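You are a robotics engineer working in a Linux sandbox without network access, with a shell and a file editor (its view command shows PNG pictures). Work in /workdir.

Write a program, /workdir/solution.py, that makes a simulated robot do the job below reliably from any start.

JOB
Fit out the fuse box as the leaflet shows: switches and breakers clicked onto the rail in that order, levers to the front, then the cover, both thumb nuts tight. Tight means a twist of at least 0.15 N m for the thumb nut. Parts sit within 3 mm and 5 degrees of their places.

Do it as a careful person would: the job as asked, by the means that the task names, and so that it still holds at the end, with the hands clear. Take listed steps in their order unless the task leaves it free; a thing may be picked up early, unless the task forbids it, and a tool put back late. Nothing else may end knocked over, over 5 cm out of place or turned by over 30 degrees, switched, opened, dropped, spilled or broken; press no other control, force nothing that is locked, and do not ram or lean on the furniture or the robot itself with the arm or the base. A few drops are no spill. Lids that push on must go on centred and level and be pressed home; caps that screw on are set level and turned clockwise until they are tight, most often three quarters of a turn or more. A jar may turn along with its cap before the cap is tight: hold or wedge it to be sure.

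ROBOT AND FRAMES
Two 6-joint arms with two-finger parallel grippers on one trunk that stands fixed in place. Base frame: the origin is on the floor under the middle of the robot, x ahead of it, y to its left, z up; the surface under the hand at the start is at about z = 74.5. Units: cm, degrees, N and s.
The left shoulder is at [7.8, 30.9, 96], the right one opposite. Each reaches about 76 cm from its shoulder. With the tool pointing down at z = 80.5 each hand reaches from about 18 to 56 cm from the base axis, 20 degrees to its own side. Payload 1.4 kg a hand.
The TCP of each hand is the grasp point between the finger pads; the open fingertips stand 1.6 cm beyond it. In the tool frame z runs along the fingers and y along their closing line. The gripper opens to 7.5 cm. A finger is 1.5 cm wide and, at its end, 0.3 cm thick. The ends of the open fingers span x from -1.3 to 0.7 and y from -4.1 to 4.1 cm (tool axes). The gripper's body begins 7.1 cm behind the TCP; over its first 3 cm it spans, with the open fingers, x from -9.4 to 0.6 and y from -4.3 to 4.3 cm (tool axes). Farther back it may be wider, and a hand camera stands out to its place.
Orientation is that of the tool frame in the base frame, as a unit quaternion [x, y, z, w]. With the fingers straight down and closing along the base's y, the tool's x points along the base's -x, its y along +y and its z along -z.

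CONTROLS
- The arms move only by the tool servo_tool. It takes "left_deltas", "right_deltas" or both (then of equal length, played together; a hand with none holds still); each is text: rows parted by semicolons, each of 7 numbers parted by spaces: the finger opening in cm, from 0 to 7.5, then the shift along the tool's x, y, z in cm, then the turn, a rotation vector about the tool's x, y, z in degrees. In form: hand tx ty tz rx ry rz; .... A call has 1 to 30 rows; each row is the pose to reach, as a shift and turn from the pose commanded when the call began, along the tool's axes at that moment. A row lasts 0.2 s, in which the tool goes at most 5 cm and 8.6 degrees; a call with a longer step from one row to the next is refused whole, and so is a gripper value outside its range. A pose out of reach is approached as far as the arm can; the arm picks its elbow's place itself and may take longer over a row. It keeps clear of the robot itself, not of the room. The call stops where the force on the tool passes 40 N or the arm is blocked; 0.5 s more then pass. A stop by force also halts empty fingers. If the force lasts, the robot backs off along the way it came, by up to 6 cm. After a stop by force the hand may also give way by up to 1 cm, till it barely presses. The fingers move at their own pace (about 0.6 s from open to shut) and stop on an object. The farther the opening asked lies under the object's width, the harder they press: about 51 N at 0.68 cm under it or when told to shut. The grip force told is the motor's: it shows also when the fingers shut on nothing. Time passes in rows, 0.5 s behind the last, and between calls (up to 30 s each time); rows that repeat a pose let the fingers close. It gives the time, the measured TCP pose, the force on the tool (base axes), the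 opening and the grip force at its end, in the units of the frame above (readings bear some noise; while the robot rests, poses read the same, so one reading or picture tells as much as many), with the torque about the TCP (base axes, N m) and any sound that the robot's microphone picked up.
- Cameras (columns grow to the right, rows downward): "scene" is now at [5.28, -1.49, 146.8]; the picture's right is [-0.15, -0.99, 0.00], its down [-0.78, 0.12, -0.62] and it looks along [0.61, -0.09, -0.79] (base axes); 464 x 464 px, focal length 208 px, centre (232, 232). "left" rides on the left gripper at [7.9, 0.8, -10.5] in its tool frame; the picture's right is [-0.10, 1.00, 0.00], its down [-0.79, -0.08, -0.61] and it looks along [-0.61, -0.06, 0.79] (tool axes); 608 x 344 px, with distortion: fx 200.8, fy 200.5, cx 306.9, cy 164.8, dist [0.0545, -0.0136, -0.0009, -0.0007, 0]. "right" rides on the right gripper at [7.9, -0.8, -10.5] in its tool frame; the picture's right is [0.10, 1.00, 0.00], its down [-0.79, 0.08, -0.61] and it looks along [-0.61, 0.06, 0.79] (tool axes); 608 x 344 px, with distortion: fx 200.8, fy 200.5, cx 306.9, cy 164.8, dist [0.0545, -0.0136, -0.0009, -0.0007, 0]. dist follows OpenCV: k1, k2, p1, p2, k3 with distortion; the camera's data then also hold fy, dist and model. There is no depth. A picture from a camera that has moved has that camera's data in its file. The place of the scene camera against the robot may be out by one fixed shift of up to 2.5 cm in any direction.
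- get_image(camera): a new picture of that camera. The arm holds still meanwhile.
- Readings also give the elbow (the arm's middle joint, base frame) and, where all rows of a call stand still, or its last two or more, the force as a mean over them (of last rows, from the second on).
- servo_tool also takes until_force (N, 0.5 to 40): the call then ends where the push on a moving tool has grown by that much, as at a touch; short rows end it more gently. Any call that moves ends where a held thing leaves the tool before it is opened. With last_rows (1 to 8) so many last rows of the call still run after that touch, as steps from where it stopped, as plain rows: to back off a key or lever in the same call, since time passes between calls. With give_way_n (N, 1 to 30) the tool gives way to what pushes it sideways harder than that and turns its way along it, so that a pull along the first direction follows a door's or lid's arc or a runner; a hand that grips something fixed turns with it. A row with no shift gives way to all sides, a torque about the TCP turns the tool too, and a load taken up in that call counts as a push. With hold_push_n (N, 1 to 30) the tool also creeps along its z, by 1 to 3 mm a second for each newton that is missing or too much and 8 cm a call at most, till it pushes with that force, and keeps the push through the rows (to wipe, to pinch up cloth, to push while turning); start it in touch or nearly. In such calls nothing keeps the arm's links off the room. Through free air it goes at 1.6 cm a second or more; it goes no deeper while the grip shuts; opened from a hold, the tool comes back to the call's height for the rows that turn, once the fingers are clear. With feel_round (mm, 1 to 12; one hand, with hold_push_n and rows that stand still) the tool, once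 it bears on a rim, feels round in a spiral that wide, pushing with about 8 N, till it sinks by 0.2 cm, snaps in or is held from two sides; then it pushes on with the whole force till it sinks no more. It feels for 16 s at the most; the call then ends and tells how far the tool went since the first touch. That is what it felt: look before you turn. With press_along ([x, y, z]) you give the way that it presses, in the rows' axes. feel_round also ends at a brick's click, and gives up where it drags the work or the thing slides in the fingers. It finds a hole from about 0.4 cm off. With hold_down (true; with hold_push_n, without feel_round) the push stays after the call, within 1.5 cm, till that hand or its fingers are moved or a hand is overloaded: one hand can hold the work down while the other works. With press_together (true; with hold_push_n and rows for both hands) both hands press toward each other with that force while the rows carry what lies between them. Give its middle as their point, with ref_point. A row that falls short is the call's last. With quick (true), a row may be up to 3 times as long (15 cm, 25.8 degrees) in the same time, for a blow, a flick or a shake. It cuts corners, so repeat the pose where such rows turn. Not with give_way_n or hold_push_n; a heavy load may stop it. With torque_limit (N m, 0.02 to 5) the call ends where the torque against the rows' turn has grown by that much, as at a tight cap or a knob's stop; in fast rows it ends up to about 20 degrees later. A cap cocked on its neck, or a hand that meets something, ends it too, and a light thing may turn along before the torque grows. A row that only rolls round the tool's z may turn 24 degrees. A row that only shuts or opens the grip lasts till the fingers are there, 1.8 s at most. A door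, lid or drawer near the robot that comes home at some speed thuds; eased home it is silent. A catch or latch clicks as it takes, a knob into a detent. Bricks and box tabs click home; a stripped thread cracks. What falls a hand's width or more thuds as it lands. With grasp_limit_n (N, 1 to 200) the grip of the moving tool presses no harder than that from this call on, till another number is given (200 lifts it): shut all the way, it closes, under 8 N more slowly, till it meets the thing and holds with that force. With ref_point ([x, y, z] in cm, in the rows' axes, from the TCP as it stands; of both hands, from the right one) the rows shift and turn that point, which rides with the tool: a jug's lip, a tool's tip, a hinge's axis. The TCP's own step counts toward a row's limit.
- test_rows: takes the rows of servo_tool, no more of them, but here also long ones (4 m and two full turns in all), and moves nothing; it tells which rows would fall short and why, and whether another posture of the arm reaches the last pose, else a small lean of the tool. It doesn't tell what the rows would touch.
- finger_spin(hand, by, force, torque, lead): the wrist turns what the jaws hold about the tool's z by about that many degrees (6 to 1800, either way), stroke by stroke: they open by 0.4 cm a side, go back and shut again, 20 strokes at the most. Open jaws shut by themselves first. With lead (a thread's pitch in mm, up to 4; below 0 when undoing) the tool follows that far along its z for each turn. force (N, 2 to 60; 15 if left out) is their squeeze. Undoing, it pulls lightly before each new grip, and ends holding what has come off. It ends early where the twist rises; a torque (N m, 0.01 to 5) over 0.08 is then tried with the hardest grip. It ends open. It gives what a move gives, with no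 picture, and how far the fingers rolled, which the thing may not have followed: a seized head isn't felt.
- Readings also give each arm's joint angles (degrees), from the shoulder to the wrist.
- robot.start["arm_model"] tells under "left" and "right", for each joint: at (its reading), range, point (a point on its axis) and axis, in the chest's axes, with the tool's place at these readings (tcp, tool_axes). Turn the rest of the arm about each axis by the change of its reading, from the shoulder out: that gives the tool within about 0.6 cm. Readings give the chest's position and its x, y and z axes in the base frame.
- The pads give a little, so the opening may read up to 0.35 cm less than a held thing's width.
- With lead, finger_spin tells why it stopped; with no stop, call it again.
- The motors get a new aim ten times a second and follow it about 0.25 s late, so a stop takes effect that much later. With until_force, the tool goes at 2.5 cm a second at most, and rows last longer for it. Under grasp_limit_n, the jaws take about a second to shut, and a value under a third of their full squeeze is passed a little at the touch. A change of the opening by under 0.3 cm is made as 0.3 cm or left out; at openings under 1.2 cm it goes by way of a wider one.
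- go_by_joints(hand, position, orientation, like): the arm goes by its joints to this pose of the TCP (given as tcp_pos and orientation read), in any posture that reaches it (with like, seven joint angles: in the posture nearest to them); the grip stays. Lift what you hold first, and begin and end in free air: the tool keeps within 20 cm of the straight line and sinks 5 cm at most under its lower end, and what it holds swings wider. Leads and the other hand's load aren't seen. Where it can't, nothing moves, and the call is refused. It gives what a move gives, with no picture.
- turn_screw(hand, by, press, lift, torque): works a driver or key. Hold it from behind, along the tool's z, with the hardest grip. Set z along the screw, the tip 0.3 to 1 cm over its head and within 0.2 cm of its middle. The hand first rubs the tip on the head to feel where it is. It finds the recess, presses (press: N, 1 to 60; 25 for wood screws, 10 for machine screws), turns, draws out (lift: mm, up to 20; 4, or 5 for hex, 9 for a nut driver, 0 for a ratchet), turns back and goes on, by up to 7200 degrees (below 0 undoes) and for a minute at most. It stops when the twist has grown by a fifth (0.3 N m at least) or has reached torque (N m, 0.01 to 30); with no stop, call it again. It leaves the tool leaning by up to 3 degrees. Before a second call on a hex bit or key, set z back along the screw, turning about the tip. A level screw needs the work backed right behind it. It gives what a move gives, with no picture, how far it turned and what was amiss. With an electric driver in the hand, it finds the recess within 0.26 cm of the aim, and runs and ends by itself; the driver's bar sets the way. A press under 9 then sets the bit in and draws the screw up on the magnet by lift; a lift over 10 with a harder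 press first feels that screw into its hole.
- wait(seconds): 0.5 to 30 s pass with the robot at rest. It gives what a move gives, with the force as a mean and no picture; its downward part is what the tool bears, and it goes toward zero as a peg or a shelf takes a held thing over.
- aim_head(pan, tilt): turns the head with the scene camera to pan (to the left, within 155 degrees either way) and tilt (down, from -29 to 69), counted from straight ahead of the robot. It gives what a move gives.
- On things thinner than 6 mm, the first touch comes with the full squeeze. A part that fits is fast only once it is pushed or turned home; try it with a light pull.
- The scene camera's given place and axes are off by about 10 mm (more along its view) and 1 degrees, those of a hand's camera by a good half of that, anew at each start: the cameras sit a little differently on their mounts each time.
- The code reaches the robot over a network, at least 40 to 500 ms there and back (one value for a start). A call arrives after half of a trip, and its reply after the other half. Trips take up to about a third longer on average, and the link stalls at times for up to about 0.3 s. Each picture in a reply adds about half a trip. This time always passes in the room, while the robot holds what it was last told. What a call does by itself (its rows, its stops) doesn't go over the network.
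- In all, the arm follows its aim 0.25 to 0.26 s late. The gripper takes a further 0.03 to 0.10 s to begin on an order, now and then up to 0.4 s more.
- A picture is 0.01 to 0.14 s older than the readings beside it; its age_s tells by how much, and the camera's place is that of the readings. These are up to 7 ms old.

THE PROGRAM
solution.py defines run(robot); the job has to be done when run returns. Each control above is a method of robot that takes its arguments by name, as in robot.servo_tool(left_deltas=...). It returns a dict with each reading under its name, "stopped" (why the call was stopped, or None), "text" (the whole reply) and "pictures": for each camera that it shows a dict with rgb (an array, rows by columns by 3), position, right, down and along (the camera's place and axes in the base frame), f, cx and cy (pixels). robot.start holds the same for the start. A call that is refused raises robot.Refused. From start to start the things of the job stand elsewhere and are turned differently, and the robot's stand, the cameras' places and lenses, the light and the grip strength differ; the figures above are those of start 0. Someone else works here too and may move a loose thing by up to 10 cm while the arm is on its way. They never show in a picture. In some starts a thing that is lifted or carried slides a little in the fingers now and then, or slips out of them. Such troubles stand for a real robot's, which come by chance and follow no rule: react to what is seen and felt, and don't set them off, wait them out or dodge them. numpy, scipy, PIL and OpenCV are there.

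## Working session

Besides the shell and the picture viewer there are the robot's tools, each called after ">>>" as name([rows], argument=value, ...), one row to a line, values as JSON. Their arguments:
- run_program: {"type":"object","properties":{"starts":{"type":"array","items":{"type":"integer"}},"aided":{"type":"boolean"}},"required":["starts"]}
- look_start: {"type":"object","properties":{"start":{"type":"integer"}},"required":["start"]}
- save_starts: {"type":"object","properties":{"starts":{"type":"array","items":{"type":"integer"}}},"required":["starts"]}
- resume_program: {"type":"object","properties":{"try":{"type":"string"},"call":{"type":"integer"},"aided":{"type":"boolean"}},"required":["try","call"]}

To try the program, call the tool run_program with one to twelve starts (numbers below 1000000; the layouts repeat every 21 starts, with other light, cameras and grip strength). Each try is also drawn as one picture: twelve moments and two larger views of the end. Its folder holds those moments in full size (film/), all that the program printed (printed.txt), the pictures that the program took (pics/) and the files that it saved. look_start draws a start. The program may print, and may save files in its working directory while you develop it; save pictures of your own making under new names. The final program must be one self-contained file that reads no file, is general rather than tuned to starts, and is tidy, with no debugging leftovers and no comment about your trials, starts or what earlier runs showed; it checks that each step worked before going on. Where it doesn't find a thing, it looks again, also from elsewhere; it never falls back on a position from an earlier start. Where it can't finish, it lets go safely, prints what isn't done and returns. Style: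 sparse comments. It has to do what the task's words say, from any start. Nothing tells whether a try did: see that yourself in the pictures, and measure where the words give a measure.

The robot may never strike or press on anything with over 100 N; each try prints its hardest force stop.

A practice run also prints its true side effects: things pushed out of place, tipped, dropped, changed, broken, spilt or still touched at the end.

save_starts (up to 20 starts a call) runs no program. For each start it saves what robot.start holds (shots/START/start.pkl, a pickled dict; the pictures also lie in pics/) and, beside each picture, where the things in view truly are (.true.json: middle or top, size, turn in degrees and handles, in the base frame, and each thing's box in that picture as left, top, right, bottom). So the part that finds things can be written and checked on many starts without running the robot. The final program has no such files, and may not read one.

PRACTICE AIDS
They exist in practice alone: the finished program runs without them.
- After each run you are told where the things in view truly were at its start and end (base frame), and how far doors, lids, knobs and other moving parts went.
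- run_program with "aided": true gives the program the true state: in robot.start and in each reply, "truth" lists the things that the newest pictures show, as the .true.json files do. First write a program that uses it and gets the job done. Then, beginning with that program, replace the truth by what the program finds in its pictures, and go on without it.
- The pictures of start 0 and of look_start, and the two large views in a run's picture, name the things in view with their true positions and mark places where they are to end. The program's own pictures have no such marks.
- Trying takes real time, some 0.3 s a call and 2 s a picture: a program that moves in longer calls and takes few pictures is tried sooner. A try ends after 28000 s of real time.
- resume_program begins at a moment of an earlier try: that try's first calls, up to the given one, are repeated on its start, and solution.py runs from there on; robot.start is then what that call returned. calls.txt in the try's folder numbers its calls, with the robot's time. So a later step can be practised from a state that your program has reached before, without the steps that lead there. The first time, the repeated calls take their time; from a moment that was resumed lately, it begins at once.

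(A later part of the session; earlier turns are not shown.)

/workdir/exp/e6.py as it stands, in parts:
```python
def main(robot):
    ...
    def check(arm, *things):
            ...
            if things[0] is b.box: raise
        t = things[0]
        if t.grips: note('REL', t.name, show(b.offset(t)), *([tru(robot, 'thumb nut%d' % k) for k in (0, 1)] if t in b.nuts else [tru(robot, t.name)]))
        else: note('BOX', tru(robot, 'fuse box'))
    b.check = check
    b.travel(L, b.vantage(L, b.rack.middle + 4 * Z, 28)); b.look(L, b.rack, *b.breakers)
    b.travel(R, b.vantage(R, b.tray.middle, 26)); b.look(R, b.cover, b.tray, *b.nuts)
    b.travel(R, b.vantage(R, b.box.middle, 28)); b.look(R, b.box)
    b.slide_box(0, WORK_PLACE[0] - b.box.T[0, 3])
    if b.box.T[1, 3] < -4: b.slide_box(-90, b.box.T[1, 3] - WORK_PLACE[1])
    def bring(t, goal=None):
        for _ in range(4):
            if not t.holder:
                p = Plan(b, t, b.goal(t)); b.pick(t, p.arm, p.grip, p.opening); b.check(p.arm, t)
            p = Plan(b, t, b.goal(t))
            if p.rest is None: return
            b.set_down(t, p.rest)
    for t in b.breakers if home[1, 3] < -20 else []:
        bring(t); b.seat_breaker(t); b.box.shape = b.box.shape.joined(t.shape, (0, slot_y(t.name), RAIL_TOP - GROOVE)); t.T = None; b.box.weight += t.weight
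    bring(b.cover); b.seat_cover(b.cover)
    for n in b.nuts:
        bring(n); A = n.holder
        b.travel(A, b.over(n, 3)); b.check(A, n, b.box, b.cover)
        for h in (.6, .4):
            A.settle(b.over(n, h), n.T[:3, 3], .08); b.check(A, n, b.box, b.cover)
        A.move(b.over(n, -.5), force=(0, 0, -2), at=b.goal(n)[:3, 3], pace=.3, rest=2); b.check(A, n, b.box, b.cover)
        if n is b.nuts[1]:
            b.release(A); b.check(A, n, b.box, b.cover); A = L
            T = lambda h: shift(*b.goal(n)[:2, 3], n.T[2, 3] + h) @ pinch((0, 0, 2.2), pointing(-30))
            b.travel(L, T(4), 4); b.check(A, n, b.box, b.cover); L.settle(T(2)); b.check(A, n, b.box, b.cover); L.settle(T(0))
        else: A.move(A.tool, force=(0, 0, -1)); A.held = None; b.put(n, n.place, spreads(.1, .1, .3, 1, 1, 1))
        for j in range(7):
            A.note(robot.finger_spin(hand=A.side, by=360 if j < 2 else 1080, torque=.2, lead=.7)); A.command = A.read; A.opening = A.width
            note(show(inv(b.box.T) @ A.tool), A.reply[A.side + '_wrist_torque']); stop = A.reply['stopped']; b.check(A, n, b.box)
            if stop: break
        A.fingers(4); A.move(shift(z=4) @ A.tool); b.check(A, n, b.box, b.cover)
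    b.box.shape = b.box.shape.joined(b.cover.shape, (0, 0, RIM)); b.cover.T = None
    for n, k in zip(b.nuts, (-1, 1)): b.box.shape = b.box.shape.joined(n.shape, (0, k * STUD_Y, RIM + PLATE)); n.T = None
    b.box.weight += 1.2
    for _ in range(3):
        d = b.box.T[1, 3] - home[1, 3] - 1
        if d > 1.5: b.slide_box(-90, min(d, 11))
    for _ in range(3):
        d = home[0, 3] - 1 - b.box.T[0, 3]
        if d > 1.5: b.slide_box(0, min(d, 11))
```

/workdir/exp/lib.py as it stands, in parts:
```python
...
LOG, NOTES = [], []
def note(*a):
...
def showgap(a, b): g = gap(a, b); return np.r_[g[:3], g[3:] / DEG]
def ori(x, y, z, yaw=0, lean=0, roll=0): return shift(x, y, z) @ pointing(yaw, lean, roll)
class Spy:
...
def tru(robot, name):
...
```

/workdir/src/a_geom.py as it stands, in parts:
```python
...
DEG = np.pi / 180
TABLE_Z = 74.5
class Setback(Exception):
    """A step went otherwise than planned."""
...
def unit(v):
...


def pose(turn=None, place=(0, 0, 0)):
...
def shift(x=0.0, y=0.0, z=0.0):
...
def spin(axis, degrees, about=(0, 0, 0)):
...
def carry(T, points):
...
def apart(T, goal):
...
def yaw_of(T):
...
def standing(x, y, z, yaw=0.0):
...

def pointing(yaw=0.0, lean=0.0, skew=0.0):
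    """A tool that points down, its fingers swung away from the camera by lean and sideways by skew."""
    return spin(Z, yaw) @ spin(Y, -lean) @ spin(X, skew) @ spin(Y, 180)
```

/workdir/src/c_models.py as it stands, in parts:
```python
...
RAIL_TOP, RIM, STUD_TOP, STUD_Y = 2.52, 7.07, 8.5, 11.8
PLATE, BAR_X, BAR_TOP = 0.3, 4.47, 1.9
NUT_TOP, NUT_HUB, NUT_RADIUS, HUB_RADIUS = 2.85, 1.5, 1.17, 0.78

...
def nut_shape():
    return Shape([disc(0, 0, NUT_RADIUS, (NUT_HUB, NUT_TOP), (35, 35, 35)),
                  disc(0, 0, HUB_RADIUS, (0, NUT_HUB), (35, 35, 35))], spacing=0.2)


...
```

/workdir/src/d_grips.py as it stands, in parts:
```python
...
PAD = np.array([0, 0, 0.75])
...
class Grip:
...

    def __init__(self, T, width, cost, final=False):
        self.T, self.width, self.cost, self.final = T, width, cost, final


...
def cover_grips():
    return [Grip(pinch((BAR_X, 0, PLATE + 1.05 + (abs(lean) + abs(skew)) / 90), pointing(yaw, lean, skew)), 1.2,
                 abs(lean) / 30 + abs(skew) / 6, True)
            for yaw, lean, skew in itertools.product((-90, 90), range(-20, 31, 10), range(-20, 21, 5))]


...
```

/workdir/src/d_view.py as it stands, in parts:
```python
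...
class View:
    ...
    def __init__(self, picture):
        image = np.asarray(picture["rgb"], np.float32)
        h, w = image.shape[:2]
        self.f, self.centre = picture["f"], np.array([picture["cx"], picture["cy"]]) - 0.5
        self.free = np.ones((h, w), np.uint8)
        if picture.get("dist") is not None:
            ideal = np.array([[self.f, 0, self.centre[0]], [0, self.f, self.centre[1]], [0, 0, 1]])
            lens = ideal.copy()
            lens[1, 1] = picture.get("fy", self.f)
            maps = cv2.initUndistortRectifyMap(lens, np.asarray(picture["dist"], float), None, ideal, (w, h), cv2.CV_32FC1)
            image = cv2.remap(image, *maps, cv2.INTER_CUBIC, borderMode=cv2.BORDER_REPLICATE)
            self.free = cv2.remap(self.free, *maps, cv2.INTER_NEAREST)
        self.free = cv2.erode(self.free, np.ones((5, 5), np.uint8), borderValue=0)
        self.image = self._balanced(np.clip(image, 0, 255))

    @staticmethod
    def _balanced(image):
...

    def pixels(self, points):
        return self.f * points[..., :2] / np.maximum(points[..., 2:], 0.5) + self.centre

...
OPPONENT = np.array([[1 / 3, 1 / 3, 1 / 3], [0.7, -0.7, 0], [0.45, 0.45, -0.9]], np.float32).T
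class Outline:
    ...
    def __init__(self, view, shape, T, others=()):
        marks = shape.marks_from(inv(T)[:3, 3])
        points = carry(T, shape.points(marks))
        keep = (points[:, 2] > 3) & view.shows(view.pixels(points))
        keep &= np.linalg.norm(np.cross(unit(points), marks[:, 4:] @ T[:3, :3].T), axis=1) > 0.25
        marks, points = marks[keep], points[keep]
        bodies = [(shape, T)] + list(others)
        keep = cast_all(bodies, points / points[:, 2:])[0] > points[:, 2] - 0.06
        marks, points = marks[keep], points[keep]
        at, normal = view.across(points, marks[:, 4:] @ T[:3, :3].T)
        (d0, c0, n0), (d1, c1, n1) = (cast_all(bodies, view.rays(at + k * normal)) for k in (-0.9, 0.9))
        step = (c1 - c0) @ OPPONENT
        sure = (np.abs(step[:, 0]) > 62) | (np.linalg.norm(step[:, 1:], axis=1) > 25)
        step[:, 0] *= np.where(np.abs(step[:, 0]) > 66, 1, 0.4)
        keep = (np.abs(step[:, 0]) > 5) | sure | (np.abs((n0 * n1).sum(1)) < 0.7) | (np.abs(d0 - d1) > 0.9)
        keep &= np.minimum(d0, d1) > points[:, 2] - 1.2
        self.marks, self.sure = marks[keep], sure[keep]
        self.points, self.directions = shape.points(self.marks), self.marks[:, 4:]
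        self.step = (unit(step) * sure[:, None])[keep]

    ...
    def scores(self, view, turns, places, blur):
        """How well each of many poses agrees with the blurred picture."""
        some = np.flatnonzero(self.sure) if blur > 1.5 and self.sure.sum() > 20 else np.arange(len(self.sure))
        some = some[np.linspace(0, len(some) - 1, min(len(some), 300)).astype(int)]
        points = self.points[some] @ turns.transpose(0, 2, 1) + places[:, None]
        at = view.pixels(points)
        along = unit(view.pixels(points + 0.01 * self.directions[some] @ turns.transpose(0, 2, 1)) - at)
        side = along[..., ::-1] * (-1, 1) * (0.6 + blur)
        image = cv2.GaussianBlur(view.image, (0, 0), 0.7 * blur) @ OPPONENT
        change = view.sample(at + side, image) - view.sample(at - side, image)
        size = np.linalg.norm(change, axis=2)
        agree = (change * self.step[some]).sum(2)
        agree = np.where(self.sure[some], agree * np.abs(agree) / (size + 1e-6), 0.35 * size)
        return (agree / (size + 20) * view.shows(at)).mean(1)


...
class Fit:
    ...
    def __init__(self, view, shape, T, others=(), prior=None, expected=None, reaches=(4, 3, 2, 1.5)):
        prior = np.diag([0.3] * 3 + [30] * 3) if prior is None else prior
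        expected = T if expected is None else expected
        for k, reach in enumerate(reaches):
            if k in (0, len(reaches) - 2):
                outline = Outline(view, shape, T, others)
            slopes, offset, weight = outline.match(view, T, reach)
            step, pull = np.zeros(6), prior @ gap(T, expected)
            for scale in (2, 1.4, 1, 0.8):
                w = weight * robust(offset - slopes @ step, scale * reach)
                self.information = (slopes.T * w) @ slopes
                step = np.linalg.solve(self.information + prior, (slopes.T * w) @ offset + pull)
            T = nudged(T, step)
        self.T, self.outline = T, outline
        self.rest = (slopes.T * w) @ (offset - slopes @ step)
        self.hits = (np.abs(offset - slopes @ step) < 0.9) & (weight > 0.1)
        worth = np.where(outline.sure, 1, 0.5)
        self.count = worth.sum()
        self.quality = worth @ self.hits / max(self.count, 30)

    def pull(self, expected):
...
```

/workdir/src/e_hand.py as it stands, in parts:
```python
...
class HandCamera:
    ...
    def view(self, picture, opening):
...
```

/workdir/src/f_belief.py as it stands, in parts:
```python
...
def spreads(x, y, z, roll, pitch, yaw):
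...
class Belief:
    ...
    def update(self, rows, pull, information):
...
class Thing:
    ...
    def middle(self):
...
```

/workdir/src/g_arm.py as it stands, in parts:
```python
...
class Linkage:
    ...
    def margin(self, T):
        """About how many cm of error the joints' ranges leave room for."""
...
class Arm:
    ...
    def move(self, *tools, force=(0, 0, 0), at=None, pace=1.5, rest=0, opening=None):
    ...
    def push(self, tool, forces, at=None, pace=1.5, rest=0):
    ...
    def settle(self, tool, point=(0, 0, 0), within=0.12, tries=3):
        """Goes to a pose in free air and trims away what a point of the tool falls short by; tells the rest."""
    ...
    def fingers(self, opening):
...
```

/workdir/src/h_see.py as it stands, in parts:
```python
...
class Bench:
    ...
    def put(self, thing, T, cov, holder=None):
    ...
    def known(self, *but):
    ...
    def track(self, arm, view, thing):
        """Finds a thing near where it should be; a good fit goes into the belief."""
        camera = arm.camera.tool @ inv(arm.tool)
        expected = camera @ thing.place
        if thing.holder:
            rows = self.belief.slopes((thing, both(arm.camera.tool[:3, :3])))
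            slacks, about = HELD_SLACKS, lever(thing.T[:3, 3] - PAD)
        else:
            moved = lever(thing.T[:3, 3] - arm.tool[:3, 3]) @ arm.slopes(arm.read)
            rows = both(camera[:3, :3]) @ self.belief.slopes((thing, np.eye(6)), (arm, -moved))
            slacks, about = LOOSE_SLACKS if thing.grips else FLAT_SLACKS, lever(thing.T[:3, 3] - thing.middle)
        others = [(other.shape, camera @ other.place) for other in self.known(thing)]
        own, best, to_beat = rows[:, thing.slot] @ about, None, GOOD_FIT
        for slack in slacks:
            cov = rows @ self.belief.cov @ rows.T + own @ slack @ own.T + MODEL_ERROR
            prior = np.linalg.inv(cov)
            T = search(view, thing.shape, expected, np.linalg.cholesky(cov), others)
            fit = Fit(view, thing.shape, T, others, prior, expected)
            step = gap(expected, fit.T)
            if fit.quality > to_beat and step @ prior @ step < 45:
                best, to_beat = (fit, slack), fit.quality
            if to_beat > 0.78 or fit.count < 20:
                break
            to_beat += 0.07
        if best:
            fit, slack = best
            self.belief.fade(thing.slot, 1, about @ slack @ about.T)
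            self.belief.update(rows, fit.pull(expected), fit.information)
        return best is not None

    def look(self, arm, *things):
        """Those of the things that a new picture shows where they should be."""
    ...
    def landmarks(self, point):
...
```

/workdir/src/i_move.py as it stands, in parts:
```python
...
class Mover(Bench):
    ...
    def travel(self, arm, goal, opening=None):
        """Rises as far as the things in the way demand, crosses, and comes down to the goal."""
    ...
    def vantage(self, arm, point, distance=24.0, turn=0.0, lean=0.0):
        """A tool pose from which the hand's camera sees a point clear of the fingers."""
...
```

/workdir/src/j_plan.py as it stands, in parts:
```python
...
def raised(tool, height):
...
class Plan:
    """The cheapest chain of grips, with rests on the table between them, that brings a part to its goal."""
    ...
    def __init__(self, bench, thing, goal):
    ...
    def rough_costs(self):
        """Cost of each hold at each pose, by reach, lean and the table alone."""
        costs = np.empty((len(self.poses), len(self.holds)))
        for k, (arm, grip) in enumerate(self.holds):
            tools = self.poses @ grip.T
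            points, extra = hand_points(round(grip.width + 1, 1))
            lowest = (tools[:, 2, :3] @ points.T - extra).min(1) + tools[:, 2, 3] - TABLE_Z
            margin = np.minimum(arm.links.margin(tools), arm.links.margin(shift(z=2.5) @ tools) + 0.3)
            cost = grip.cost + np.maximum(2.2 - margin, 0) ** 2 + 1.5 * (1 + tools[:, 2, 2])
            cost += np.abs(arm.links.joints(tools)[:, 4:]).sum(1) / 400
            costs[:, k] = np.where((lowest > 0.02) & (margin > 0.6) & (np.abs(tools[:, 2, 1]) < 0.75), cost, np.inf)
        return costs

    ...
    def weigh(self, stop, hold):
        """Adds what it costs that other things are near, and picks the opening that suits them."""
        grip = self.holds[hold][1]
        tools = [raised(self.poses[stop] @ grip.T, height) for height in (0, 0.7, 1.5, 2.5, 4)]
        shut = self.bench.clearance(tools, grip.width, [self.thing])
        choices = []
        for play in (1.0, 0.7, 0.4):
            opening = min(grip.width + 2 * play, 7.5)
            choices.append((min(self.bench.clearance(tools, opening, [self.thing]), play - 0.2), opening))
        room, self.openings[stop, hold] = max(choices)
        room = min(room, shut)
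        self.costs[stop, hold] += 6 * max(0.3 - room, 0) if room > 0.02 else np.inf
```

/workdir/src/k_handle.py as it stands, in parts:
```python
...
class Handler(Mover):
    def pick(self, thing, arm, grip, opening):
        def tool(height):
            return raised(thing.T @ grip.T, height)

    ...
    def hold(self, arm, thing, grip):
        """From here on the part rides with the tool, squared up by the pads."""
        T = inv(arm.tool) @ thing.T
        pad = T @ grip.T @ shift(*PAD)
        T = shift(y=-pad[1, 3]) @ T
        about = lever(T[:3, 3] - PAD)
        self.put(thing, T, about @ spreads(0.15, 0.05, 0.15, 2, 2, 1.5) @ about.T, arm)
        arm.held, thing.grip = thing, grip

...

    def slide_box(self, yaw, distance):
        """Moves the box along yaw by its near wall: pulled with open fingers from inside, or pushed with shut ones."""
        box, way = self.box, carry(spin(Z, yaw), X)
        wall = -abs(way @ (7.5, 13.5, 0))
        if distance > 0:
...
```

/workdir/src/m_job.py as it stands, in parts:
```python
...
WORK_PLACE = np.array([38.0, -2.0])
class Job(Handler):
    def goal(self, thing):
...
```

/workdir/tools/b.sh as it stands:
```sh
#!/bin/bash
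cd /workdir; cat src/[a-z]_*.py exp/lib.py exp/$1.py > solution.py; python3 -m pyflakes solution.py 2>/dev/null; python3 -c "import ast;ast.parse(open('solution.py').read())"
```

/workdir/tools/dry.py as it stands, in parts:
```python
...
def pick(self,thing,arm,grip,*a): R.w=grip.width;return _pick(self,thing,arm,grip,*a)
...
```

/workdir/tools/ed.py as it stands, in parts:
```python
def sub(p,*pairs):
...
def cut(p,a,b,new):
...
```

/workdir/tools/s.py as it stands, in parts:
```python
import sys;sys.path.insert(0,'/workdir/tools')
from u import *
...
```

View /workdir/v/a.png

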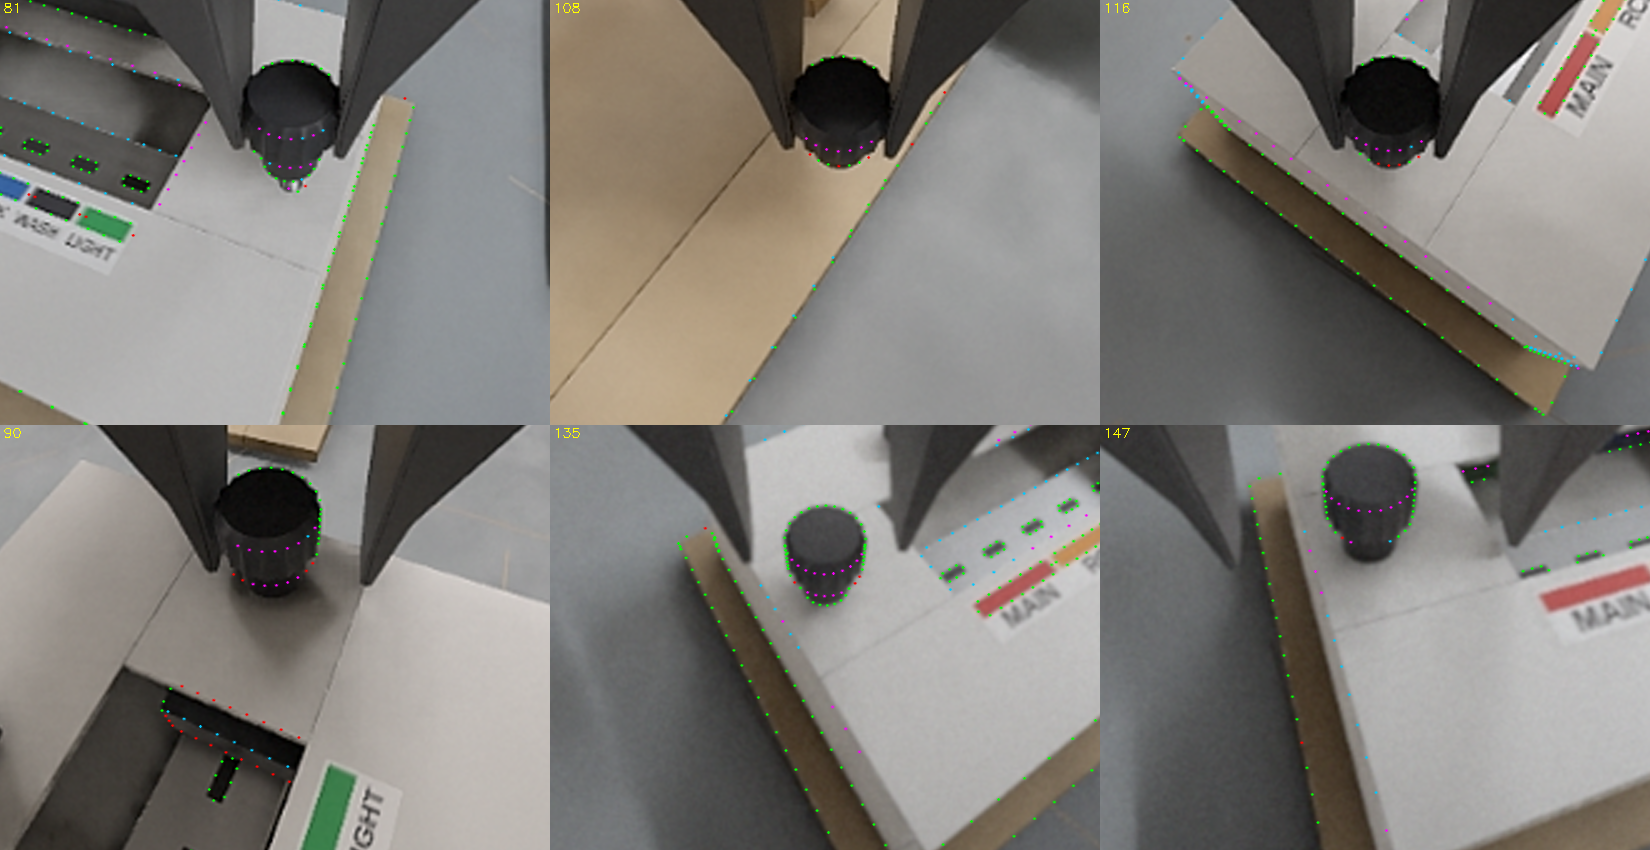

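```bash
cd /workdir; python3 - <<'E'
import sys;sys.path.insert(0,'/workdir/tools')
from ed import *
sub('src/c_models.py',('2.85, 1.5, 1.17, 0.78','2.82, 1.6, 1.18, 0.78'),('spacing=0.2)','spacing=0.12)'))
sub('src/d_view.py',('''        self.marks, self.sure = marks[keep], sure[keep]
''','''        self.marks, self.sure = marks[keep], sure[keep]
        self.worth = np.where(sure, 1, 0.5 * (np.maximum(c0, c1).max(1) > 60))[keep]
'''),('''        worth = np.where(outline.sure, 1, 0.5)
        self.count = worth.sum()
        self.quality = worth @ self.hits / max(self.count, 30)
''','''        self.count = outline.worth.sum()
        self.quality = outline.worth @ self.hits / max(self.count, min(30, 150 * shape.spacing))
'''),('''        image = cv2.GaussianBlur(view.image, (0, 0), 0.7 * blur) @ OPPONENT
''','''        image = view.blurred(0.7 * blur)
'''),('''        self.image = self._balanced(np.clip(image, 0, 255))
''','''        self.image, self.blurs = self._balanced(np.clip(image, 0, 255)), {}
'''),('''    def pixels(self, points):''','''    def blurred(self, sigma):
        if sigma not in self.blurs:
            self.blurs[sigma] = cv2.GaussianBlur(self.image, (0, 0), sigma) @ OPPONENT
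        return self.blurs[sigma]

    def pixels(self, points):'''))
sub('src/h_see.py',('fit.count < 20','fit.count < 12'))
sub('src/d_grips.py',('''    def __init__(self, T, width, cost, final=False):
        self.T, self.width, self.cost, self.final = T, width, cost, final
''','''    def __init__(self, T, width, cost, final=False, skew=0.0):
        self.T, self.width, self.cost, self.final = T, width, cost, final
        self.taking = T @ spin(X, skew, PAD)
'''),('''pointing(yaw, lean, skew)), 1.2,
                 abs(lean) / 30 + abs(skew) / 6, True)''','''pointing(yaw, lean)), 1.2,
                 abs(lean) / 30 + abs(skew) / 6, True, skew)'''))
sub('src/a_geom.py',('''def pointing(yaw=0.0, lean=0.0, skew=0.0):
    """A tool that points down, its fingers swung away from the camera by lean and sideways by skew."""
    return spin(Z, yaw) @ spin(Y, -lean) @ spin(X, skew) @ spin(Y, 180)''','''def pointing(yaw=0.0, lean=0.0):
    """A tool that points down, its fingers swung away from the camera by lean."""
    return spin(Z, yaw) @ spin(Y, 180 - lean)'''))
for f in('exp/lib.py','tools/s.py'): sub(f,('pointing(yaw, lean, roll)','pointing(yaw, lean) @ spin(X, -roll)'))
sub('src/j_plan.py',('''            tools = self.poses @ grip.T
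''','''            tools = self.poses @ grip.T
            tools[self.START] = self.poses[self.START] @ grip.taking
'''),('''        tools = [raised(self.poses[stop] @ grip.T, height) for height in (0, 0.7, 1.5, 2.5, 4)]
''','''        tool = self.poses[stop] @ (grip.taking if stop == self.START else grip.T)
        tools = [raised(tool, height) for height in (0, 0.7, 1.5, 2.5, 4)]
'''))
sub('src/k_handle.py',('raised(thing.T @ grip.T, height)','raised(thing.T @ grip.taking, height)'),
('''        T = shift(y=-pad[1, 3]) @ T
''','''        T = shift(y=-pad[1, 3]) @ spin(np.cross(pad[:3, 1], Y), 1 / DEG, pad[:3, 3]) @ T
'''),('spreads(0.15, 0.05, 0.15, 2, 2, 1.5)','spreads(0.15, 0.05, 0.2, 1 + apart(grip.T, grip.taking)[1] / 2, 2, 1)'))
cut('src/k_handle.py','    def slide_box(',None,'''    def shove(self, arm, begin, end):
        """Takes the box along on the table, leaning into it as hard as its friction asks."""
        way = unit(end[:3, 3] - begin[:3, 3])
        force = 0.7 * self.box.weight
        try:
            arm.push(begin, [2 * way, 0.8 * force * way], pace=0.8)
            for _ in range(4):
                arm.move(end, force=force * way, pace=1, rest=2)
                short = (end[:3, 3] - arm.tool[:3, 3]) @ way
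                if short < 1.2:
                    break
                force += min(0.7 * short, 4)
        finally:
            moved = (arm.tool[:3, 3] - begin[:3, 3]) * (1, 1, 0)
            self.put(self.box, shift(*moved) @ self.box.T, spreads(1, 1, 0.02, 0.05, 0.05, 4))
        last = shift(*moved) @ pose(end[:3, :3], begin[:3, 3])
        arm.move(last, pace=2)
        return last

    def reach_box(self, touches, goal, opening, back=np.eye(4)):
        """Brings the arm that reaches best to one of these tool poses in the box's frame."""
        def reserve(choice):
            return min(*choice[0].links.margin(np.array([self.box.T, goal]) @ choice[1]), 2.5)

        arm, touch = max(((arm, touch) for touch in touches for arm in self.arms), key=reserve)
        self.travel(arm, shift(z=5) @ back @ self.box.T @ touch, opening)
        self.check(arm, self.box)
        if arm.settle(back @ self.box.T @ touch, tries=0) > 1.2:
            raise Setback("the hand did not get to the box's wall")
        return arm, touch

    def drag_box(self, *places):
        """Drags the open box by its front wall."""
        touches = [shift(-7.35, 0, RIM - 0.3) @ pointing(yaw, lean) for lean in (0, 12, 24) for yaw in (90, -90)]
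        arm, touch = self.reach_box(touches, shift(*places[-1], TABLE_Z), 3)
        arm.fingers(0)
        for place in places:
            last = self.shove(arm, self.box.T @ touch, shift(*place, TABLE_Z) @ touch)
        arm.fingers(3)
        arm.move(shift(z=4) @ last)

    def push_box(self, yaw, distance):
        """Pushes the box along yaw with shut fingers, off its middle if it has to be squared."""
        way = carry(spin(Z, yaw), X)
        aside = np.clip(yaw_of(self.box.T) * DEG * (200 / distance + 5), -4, 4)
        spot = spin(Z, yaw) @ shift(-abs(way @ (7.5, 13.5, 0)) - 0.9, aside, 5.6)
        touches = [spot @ spin(Y, -20) @ pointing(turn) for turn in (90, -90)]
        onward, back = shift(*distance * way), shift(*-1.3 * way)
        arm, touch = self.reach_box(touches, onward @ self.box.T, 0, back)
        arm.move(back @ self.shove(arm, self.box.T @ touch, onward @ self.box.T @ touch))
''')
s=open('exp/e6.py').read()
s=s.replace('''    b.slide_box(0, WORK_PLACE[0] - b.box.T[0, 3])
    if b.box.T[1, 3] < -4: b.slide_box(-90, b.box.T[1, 3] - WORK_PLACE[1])
''','''    def rebox():
        A = [a for a in b.arms if a.busy][0]; b.travel(A, b.vantage(A, b.box.middle, 28)); b.check(A, b.box)
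    b.drag_box((38, home[1, 3]), *[(38, -4.5)] * int(home[1, 3] < -6)); rebox()
    if home[1, 3] > -15: return drops(b, robot)
''').replace('b.slide_box(-90, min(d, 11))','b.push_box(-90, min(d, 11)); rebox()').replace('b.slide_box(0, min(d, 11))','b.push_box(0, min(d, 11)); rebox()').replace('if home[1, 3] < -20 else []','').replace('lead=.7','lead=1').replace('360 if j < 2 else 1080','720')
s+='''
def drops(b, robot):
    rnd = np.random.default_rng(int(robot.start['left_tcp_pos'][1] * 100))
    def shoot(A, t, p):
        for turn in (-35, 35):
            b.travel(A, b.vantage(A, p, 24, turn, 12), 7.5); b.look(A, *b.landmarks(p))
            LOG[-1].update(mount=A.camera.tool, tool=A.tool, width=A.width, world=[(o.name, o.place) for o in b.known(t)], want=t.name, near=p)
    for n in b.nuts: shoot(b.right, n, n.middle + rnd.normal(size=3) * (2, 2, 0))
    for t in [b.breakers[k] for k in (5, 2, 6, 3, 0, 4, 1)] + [b.cover]:
        try:
            b.box.T, keep = b.box.T, None
            p = Plan(b, t, shift(z=8) @ b.goal(t) if t is b.cover else standing(36, 10, 83)); A = p.arm; b.pick(t, A, p.grip, p.opening)
            start = A.tool; f = rnd.choice([0, .1, .5, .6, .9, 1]) if t is not b.cover else rnd.uniform(.2, .9)
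            to = start[:3, 3] + f * (b.goal(t)[:3, 3] - t.place[:3, 3]) * (1, 1, 0) + (0, 0, 4 if f == 0 else 7)
            b.travel(A, pose((spin(Z, 0) @ start)[:3, :3], to))
        except Setback: pass
        near = np.r_[t.middle[:2], 77]; A.held = t.holder = t.T = None
        try: A.fingers(7.5); shoot(A, t, near); note(tru(robot, t.name))
        except Setback: pass
'''
open('exp/e6.py','w').write(s)
E
tools/b.sh e6; python3 tools/dry.py 0; grep -E "SETB" /tmp/dry.txt; head -22 /tmp/dry.txt | tail -13 | cut -c1-60; python3 tools/dry.py 1; grep -E "SETB" /tmp/dry.txt
```

```text
284 445.29999999999757
[9] servo r t=17.2 [ 46.65 -22.5   81.27] F [-0.9, -0.3, 0.1
[10] servo r t=18.1 [ 46.65 -22.5   81.27] F [-0.9, -0.3, 0.
[11] servo r t=22.6 [ 30.65 -22.5   81.27] F [-0.9, -0.3, 0.
[12] servo r t=23.5 [ 30.65 -22.5   81.27] F [-0.9, -0.3, 0.
[13] servo r t=24.4 [ 30.65 -22.5   81.27] F [-0.9, -0.3, 0.
[14] servo r t=29.3 [30.65 -4.5  81.27] F [-0.9, -0.3, 0.1] 
[15] servo r t=30.2 [30.65 -4.5  81.27] F [-0.9, -0.3, 0.1] 
[16] servo r t=31.3 [30.65 -4.5  81.27] F [-0.9, -0.3, 0.1] 
[17] servo r t=32.6 [30.65 -4.5  85.27] F [-0.9, -0.3, 0.1] 
[18] servo r t=35.9 [35.75 -4.37 94.88] F [-0.9, -0.3, 0.1] 
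[18] BOX TRUE [0.  0.  4.3] yaw 0.0 tilt 0 box [ 54.  -22.5]
[18] PLAN red l w3.5 at [60. 17. 81.] z[ 0.5  0.1 -0.9] m3.6
[19] servo r t=39.0 [ 25.01 -43.53  96.99] F [-0.9, -0.3, 0.
109 206.39999999999975
[61] SETBACK a pose is out of reach
```

>>> run_program(starts=[0,18,1,8,2,11], aided=true)

```text
start 0: the program ran to its end; ended at 41 s after 18 calls; force stops 0; side effects: sb box is still touched; picture: runs/011_start0/film.png
truly, at the start (base frame, cm): fuse box cover middle [53.5, -55.5, 77.5], turned -90.0 degrees; red main switch middle [60.1, 17.3, 79.3], turned -84.0 degrees; orange safety switch middle [58.6, 32.2, 79.3], turned -84.0 degrees; purple breaker middle [48.1, 20.7, 79.3], turned -84.0 degrees; yellow breaker middle [47.0, 32.1, 79.3], turned -84.0 degrees; blue breaker middle [59.3, 24.8, 79.3], turned -84.0 degrees; black breaker middle [48.6, 15.2, 79.3], turned -84.0 degrees; green breaker middle [47.5, 26.4, 79.3], turned -84.0 degrees; thumb nut middle [43.0, -50.5, 76.8], turned -90.0 degrees; thumb nut middle [43.0, -60.5, 76.8], turned -90.0 degrees; fuse box middle [54.0, -22.5, 78.8], turned -90.0 degrees; breaker board middle [53.6, 24.2, 75.3], turned -84.0 degrees; vice handle middle [59.3, 64.0, 77.7], turned to 0.0 degrees (shut 0.0, open 4900.0)
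truly, at the end (base frame, cm): fuse box cover middle [53.5, -55.5, 77.5], turned -90.0 degrees; red main switch middle [60.1, 17.3, 79.3], turned -84.0 degrees; orange safety switch middle [58.6, 32.2, 79.3], turned -84.0 degrees; purple breaker middle [48.1, 20.7, 79.3], turned -84.0 degrees; yellow breaker middle [47.0, 32.1, 79.3], turned -84.0 degrees; blue breaker middle [59.3, 24.8, 79.3], turned -84.0 degrees; black breaker middle [48.6, 15.2, 79.3], turned -84.0 degrees; green breaker middle [47.5, 26.4, 79.3], turned -84.0 degrees; thumb nut middle [43.0, -60.5, 76.8], turned -90.0 degrees; fuse box middle [37.9, -9.7, 78.8], turned -97.0 degrees; breaker board middle [53.6, 24.2, 75.3], turned -84.0 degrees; vice handle middle [59.3, 64.0, 77.7], turned to 0.0 degrees (shut 0.0, open 4900.0)
truly, parts that move: vice handle turns from 0 (shut) to 4900 (open) degrees: 0 at the start, 0 to 0 on the way, 0 at the end
(38, home[1, 3]), *[(38, -4.5)] * int(home[1, 3] < -6)); rebox()
    ~~~~~~~~~~^^^^^^^^^^^^^^^^^^^^^^^^^^^^^^^^^^^^^^^^^^^^^^^^^^^^^^^^
  File "solution.py", line 1168, in drag_box
    last = self.shove(arm, self.box.T @ touch, shift(*place, TABLE_Z) @ touch)
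  File "solution.py", line 1138, in shove
    arm.move(end, force=force * way, pace=1, rest=2)
    ~~~~~~~~^^^^^^^^^^^^^^^^^^^^^^^^^^^^^^^^^^^^^^^^
  File "solution.py", line 815, in move
    self.play(rows + rows[-1:] * rest, opening)
    ~~~~~~~~~^^^^^^^^^^^^^^^^^^^^^^^^^^^^^^^^^^
  File "solution.py", line 1298, in play
    try: return _play(self, *a, **k)
                ~~~~~^^^^^^^^^^^^^^^
  File "solution.py", line 789, in play
    raise Setback(self.reply["stopped"] or f"the {self.held.name} left the fingers")
<run_path>.Setback: stopped in row 24 (right hand): the arm was blocked; the commanded pose is now the measured one

start 18: the program ran to its end; ended at 696 s after 370 calls; force stops 0; side effects: sb nut is still touched; picture: runs/011_start18/film.png
truly, at the start (base frame, cm): fuse box cover middle [53.5, -50.5, 77.5], turned -90.0 degrees; red main switch middle [60.0, 22.3, 79.3], turned -87.0 degrees; orange safety switch middle [59.3, 37.3, 79.3], turned -87.0 degrees; purple breaker middle [48.2, 26.3, 79.3], turned -87.0 degrees; yellow breaker middle [47.7, 37.7, 79.3], turned -87.0 degrees; blue breaker middle [59.7, 29.8, 79.3], turned -87.0 degrees; black breaker middle [48.5, 20.8, 79.3], turned -87.0 degrees; green breaker middle [48.0, 32.0, 79.3], turned -87.0 degrees; thumb nut middle [43.0, -45.5, 76.8], turned -90.0 degrees; thumb nut middle [38.0, -56.9, 75.7], turned 52.0 degrees; fuse box middle [54.0, -17.5, 78.8], turned -90.0 degrees; breaker board middle [53.9, 29.5, 75.3], turned -87.0 degrees; cover board middle [51.5, -50.5, 75.5], turned -90.0 degrees; vice handle middle [59.3, 69.0, 77.7], turned to 0.0 degrees (shut 0.0, open 4900.0)
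truly, at the end (base frame, cm): fuse box cover middle [37.4, -6.8, 82.6], turned -94.0 degrees; red main switch middle [37.9, -0.4, 80.2], turned -94.0 degrees; orange safety switch middle [37.6, -4.0, 80.2], turned -94.0 degrees; purple breaker middle [37.4, -6.7, 80.2], turned -94.0 degrees; yellow breaker middle [37.3, -8.5, 80.2], turned -94.0 degrees; blue breaker middle [37.1, -10.3, 80.2], turned -94.0 degrees; black breaker middle [37.0, -12.1, 80.2], turned -94.0 degrees; green breaker middle [36.9, -13.9, 80.2], turned -94.0 degrees; thumb nut middle [36.5, -18.5, 83.4], turned -102.0 degrees; thumb nut middle [38.0, -56.9, 75.7], turned 51.0 degrees; cover board middle [51.5, -50.5, 75.5], turned -90.0 degrees; breaker board middle [53.9, 29.5, 75.3], turned -87.0 degrees
truly, parts that move: vice handle turns from 0 (shut) to 4900 (open) degrees: 0 at the start, 0 to 0 on the way, 0 at the end; vice jaw slides from -2 (shut) to 55 (open) mm: -2 at the start, -2 to -2 on the way, -2 at the end
Traceback (most recent call last):
  File "solution.py", line 1314, in run
    try: main(Spy(robot))
         ~~~~^^^^^^^^^^^^
  File "solution.py", line 1360, in main
    bring(n); A = n.holder
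    ~~~~~^^^
  File "solution.py", line 1352, in bring
    p = Plan(b, t, b.goal(t)); b.pick(t, p.arm, p.grip, p.opening); b.check(p.arm, t)
                               ~~~~~~^^^^^^^^^^^^^^^^^^^^^^^^^^^^^
  File "solution.py", line 1101, in pick
    raise Setback(f"the fingers missed the {thing.name}")
<run_path>.Setback: the fingers missed the thumb nut

start 1: the program ran to its end; ended at 281 s after 166 calls; force stops 0; side effects: none; picture: runs/011_start1/film.png
truly, at the start (base frame, cm): fuse box cover middle [49.3, -36.0, 77.5], turned -92.0 degrees; red main switch middle [51.6, 36.5, 79.3], turned -91.0 degrees; orange safety switch middle [52.0, 51.5, 79.3], turned -91.0 degrees; purple breaker middle [40.1, 41.3, 79.3], turned -91.0 degrees; yellow breaker middle [40.4, 52.8, 79.3], turned -91.0 degrees; blue breaker middle [51.8, 44.0, 79.3], turned -91.0 degrees; black breaker middle [40.0, 35.8, 79.3], turned -91.0 degrees; green breaker middle [40.3, 47.1, 79.3], turned -91.0 degrees; thumb nut middle [37.6, -30.5, 76.6], turned -171.0 degrees; thumb nut middle [35.0, -42.9, 75.6], turned 179.0 degrees; breaker board middle [46.0, 44.1, 75.3], turned -91.0 degrees; fuse box middle [49.0, -2.5, 78.8], turned -90.0 degrees; cover board middle [47.3, -35.9, 75.5], turned -92.0 degrees
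truly, at the end (base frame, cm): fuse box cover middle [45.8, -27.4, 79.7], turned -94.0 degrees; red main switch middle [45.3, 20.1, 78.1], turned -91.0 degrees; orange safety switch middle [49.7, 50.9, 79.5], turned -93.0 degrees; purple breaker middle [36.5, 16.8, 78.1], turned -96.0 degrees; yellow breaker middle [41.2, 53.0, 79.5], turned -92.0 degrees; blue breaker middle [35.8, 0.3, 77.8], turned 179.0 degrees; black breaker middle [39.3, 25.2, 75.4], turned -25.0 degrees; green breaker middle [40.2, -8.6, 79.2], turned -91.0 degrees; thumb nut middle [30.1, -19.1, 75.7], turned -45.0 degrees; thumb nut middle [35.0, -42.9, 75.6], turned 179.0 degrees; cover board middle [47.3, -35.9, 75.5], turned -92.0 degrees; fuse box middle [38.5, -2.3, 78.8], turned -91.0 degrees; breaker board middle [46.0, 44.1, 75.3], turned -91.0 degrees; fuse box leaflet middle [72.1, -1.8, 87.8], turned -88.0 degrees
truly, parts that move: vice handle turns from 0 (shut) to 4900 (open) degrees: 0 at the start, 0 to 0 on the way, 0 at the end; vice jaw slides from -2 (shut) to 55 (open) mm: -2 at the start, -2 to -2 on the way, -2 at the end

start 8: the program ran to its end; ended at 10 s after 7 calls; force stops 0; side effects: none; picture: runs/011_start8/film.png
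truly, at the start (base frame, cm): fuse box cover middle [48.5, -35.5, 77.5], turned -90.0 degrees; red main switch middle [53.6, 35.2, 79.3], turned -91.0 degrees; orange safety switch middle [53.8, 50.2, 79.3], turned -91.0 degrees; purple breaker middle [42.1, 39.8, 79.3], turned -91.0 degrees; yellow breaker middle [42.2, 51.3, 79.3], turned -91.0 degrees; blue breaker middle [53.7, 42.7, 79.3], turned -91.0 degrees; black breaker middle [42.0, 34.3, 79.3], turned -91.0 degrees; green breaker middle [42.1, 45.6, 79.3], turned -91.0 degrees; thumb nut middle [35.9, -31.0, 76.0], turned 133.0 degrees; thumb nut middle [27.4, -39.6, 75.7], turned 164.0 degrees; cover board middle [46.5, -35.5, 75.5], turned -90.0 degrees; breaker board middle [47.9, 42.8, 75.3], turned -91.0 degrees; polishing rag middle [38.2, -82.9, 96.1], its own corners [[24.5, -96.2, 96.1], [50.5, -96.6, 96.1], [51.3, -70.4, 96.1], [25.2, -69.9, 96.1]], 100% lying open
truly, at the end (base frame, cm): fuse box cover middle [48.5, -35.5, 77.5], turned -90.0 degrees; red main switch middle [53.6, 35.2, 79.3], turned -91.0 degrees; orange safety switch middle [53.8, 50.2, 79.3], turned -91.0 degrees; purple breaker middle [42.1, 39.8, 79.3], turned -91.0 degrees; yellow breaker middle [42.2, 51.3, 79.3], turned -91.0 degrees; blue breaker middle [53.7, 42.7, 79.3], turned -91.0 degrees; black breaker middle [42.0, 34.3, 79.3], turned -91.0 degrees; green breaker middle [42.1, 45.6, 79.3], turned -91.0 degrees; thumb nut middle [35.9, -31.0, 76.0], turned 133.0 degrees; thumb nut middle [27.4, -39.6, 75.7], turned 164.0 degrees; cover board middle [46.5, -35.5, 75.5], turned -90.0 degrees; breaker board middle [47.9, 42.8, 75.3], turned -91.0 degrees; fuse box middle [49.0, -2.5, 78.8], turned -90.0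 degrees; fuse box leaflet middle [73.6, -4.4, 87.8], turned -91.0 degrees
Traceback (most recent call last):
  File "solution.py", line 1314, in run
    try: main(Spy(robot))
         ~~~~^^^^^^^^^^^^
  File "solution.py", line 1344, in main
    b.travel(R, b.vantage(R, b.box.middle, 28)); b.look(R, b.box)
                             ^^^^^^^^^^^^
  File "solution.py", line 659, in middle
    return carry(self.place, self.shape.middle)
  File "solution.py", line 55, in carry
    return np.asarray(points, float) @ T[:3, :3].T + T[:3, 3]
                                       ~^^^^^^^^
TypeError: 'NoneType' object is not subscriptable

start 2: the program ran to its end; ended at 253 s after 168 calls; force stops 0; side effects: none; picture: runs/011_start2/film.png
truly, at the start (base frame, cm): fuse box cover middle [53.5, -46.5, 77.5], turned -90.0 degrees; red main switch middle [59.0, 26.5, 79.3], turned -94.0 degrees; orange safety switch middle [60.0, 41.4, 79.3], turned -94.0 degrees; purple breaker middle [47.8, 31.7, 79.3], turned -94.0 degrees; yellow breaker middle [48.5, 43.2, 79.3], turned -94.0 degrees; blue breaker middle [59.5, 33.9, 79.3], turned -94.0 degrees; black breaker middle [47.4, 26.2, 79.3], turned -94.0 degrees; green breaker middle [48.1, 37.5, 79.3], turned -94.0 degrees; thumb nut middle [43.0, -41.5, 76.8], turned -90.0 degrees; thumb nut middle [43.6, -48.2, 76.6], turned 0.0 degrees; fuse box middle [54.0, -12.5, 78.8], turned -90.0 degrees; breaker board middle [53.7, 34.3, 75.3], turned -94.0 degrees; cover board middle [51.5, -46.5, 75.5], turned -90.0 degrees
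truly, at the end (base frame, cm): fuse box cover middle [45.2, -17.4, 80.6], turned -109.0 degrees; red main switch middle [42.6, 11.3, 78.1], turned -94.0 degrees; orange safety switch middle [56.3, 37.0, 79.5], turned -97.0 degrees; purple breaker middle [44.4, 27.7, 76.7], turned -4.0 degrees; yellow breaker middle [41.6, 20.6, 75.7], turned -121.0 degrees; blue breaker middle [59.5, 33.9, 79.3], turned -94.0 degrees; black breaker middle [41.5, 4.6, 80.4], turned -85.0 degrees; green breaker middle [36.1, -6.3, 77.9], turned 176.0 degrees; thumb nut middle [43.0, -41.5, 76.8], turned -90.0 degrees; thumb nut middle [43.6, -48.0, 76.6], turned 90.0 degrees; fuse box middle [37.8, -5.9, 78.8], turned -94.0 degrees; cover board middle [51.5, -46.5, 75.5], turned -90.0 degrees; breaker board middle [53.7, 34.3, 75.3], turned -94.0 degrees; fuse box leaflet middle [76.8, -8.8, 87.8], turned -97.0 degrees
truly, parts that move: vice handle turns from 0 (shut) to 4900 (open) degrees: 0 at the start, 0 to 0 on the way, 0 at the end; vice jaw slides from -2 (shut) to 55 (open) mm: -2 at the start, -2 to -2 on the way, -2 at the end

start 11: the program ran to its end; ended at 10 s after 7 calls; force stops 0; side effects: none; picture: runs/011_start11/film.png
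truly, at the start (base frame, cm): fuse box cover middle [55.2, -46.4, 77.5], turned -94.0 degrees; red main switch middle [58.0, 27.7, 79.3], turned -84.0 degrees; orange safety switch middle [56.4, 42.6, 79.3], turned -84.0 degrees; purple breaker middle [46.0, 31.0, 79.3], turned -84.0 degrees; yellow breaker middle [44.8, 42.4, 79.3], turned -84.0 degrees; blue breaker middle [57.2, 35.2, 79.3], turned -84.0 degrees; black breaker middle [46.6, 25.5, 79.3], turned -84.0 degrees; green breaker middle [45.4, 36.7, 79.3], turned -84.0 degrees; thumb nut middle [45.0, -40.7, 76.8], turned -94.0 degrees; thumb nut middle [43.6, -47.6, 76.6], turned -70.0 degrees; cover board middle [53.2, -46.2, 75.5], turned -94.0 degrees; breaker board middle [51.4, 34.6, 75.3], turned -84.0 degrees
truly, at the end (base frame, cm): fuse box cover middle [55.2, -46.4, 77.5], turned -94.0 degrees; red main switch middle [58.0, 27.7, 79.3], turned -84.0 degrees; orange safety switch middle [56.4, 42.6, 79.3], turned -84.0 degrees; purple breaker middle [46.0, 31.0, 79.3], turned -84.0 degrees; yellow breaker middle [44.8, 42.4, 79.3], turned -84.0 degrees; blue breaker middle [57.2, 35.2, 79.3], turned -84.0 degrees; black breaker middle [46.6, 25.5, 79.3], turned -84.0 degrees; green breaker middle [45.4, 36.7, 79.3], turned -84.0 degrees; thumb nut middle [45.0, -40.7, 76.8], turned -94.0 degrees; thumb nut middle [43.6, -47.6, 76.6], turned -70.0 degrees; cover board middle [53.2, -46.2, 75.5], turned -94.0 degrees; fuse box middle [54.0, -12.5, 78.8], turned -90.0 degrees; breaker board middle [51.4, 34.6, 75.3], turned -84.0 degrees
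Traceback (most recent call last):
  File "solution.py", line 1314, in run
    try: main(Spy(robot))
         ~~~~^^^^^^^^^^^^
  File "solution.py", line 1344, in main
    b.travel(R, b.vantage(R, b.box.middle, 28)); b.look(R, b.box)
                             ^^^^^^^^^^^^
  File "solution.py", line 659, in middle
    return carry(self.place, self.shape.middle)
  File "solution.py", line 55, in carry
    return np.asarray(points, float) @ T[:3, :3].T + T[:3, 3]
                                       ~^^^^^^^^
TypeError: 'NoneType' object is not subscriptable
```

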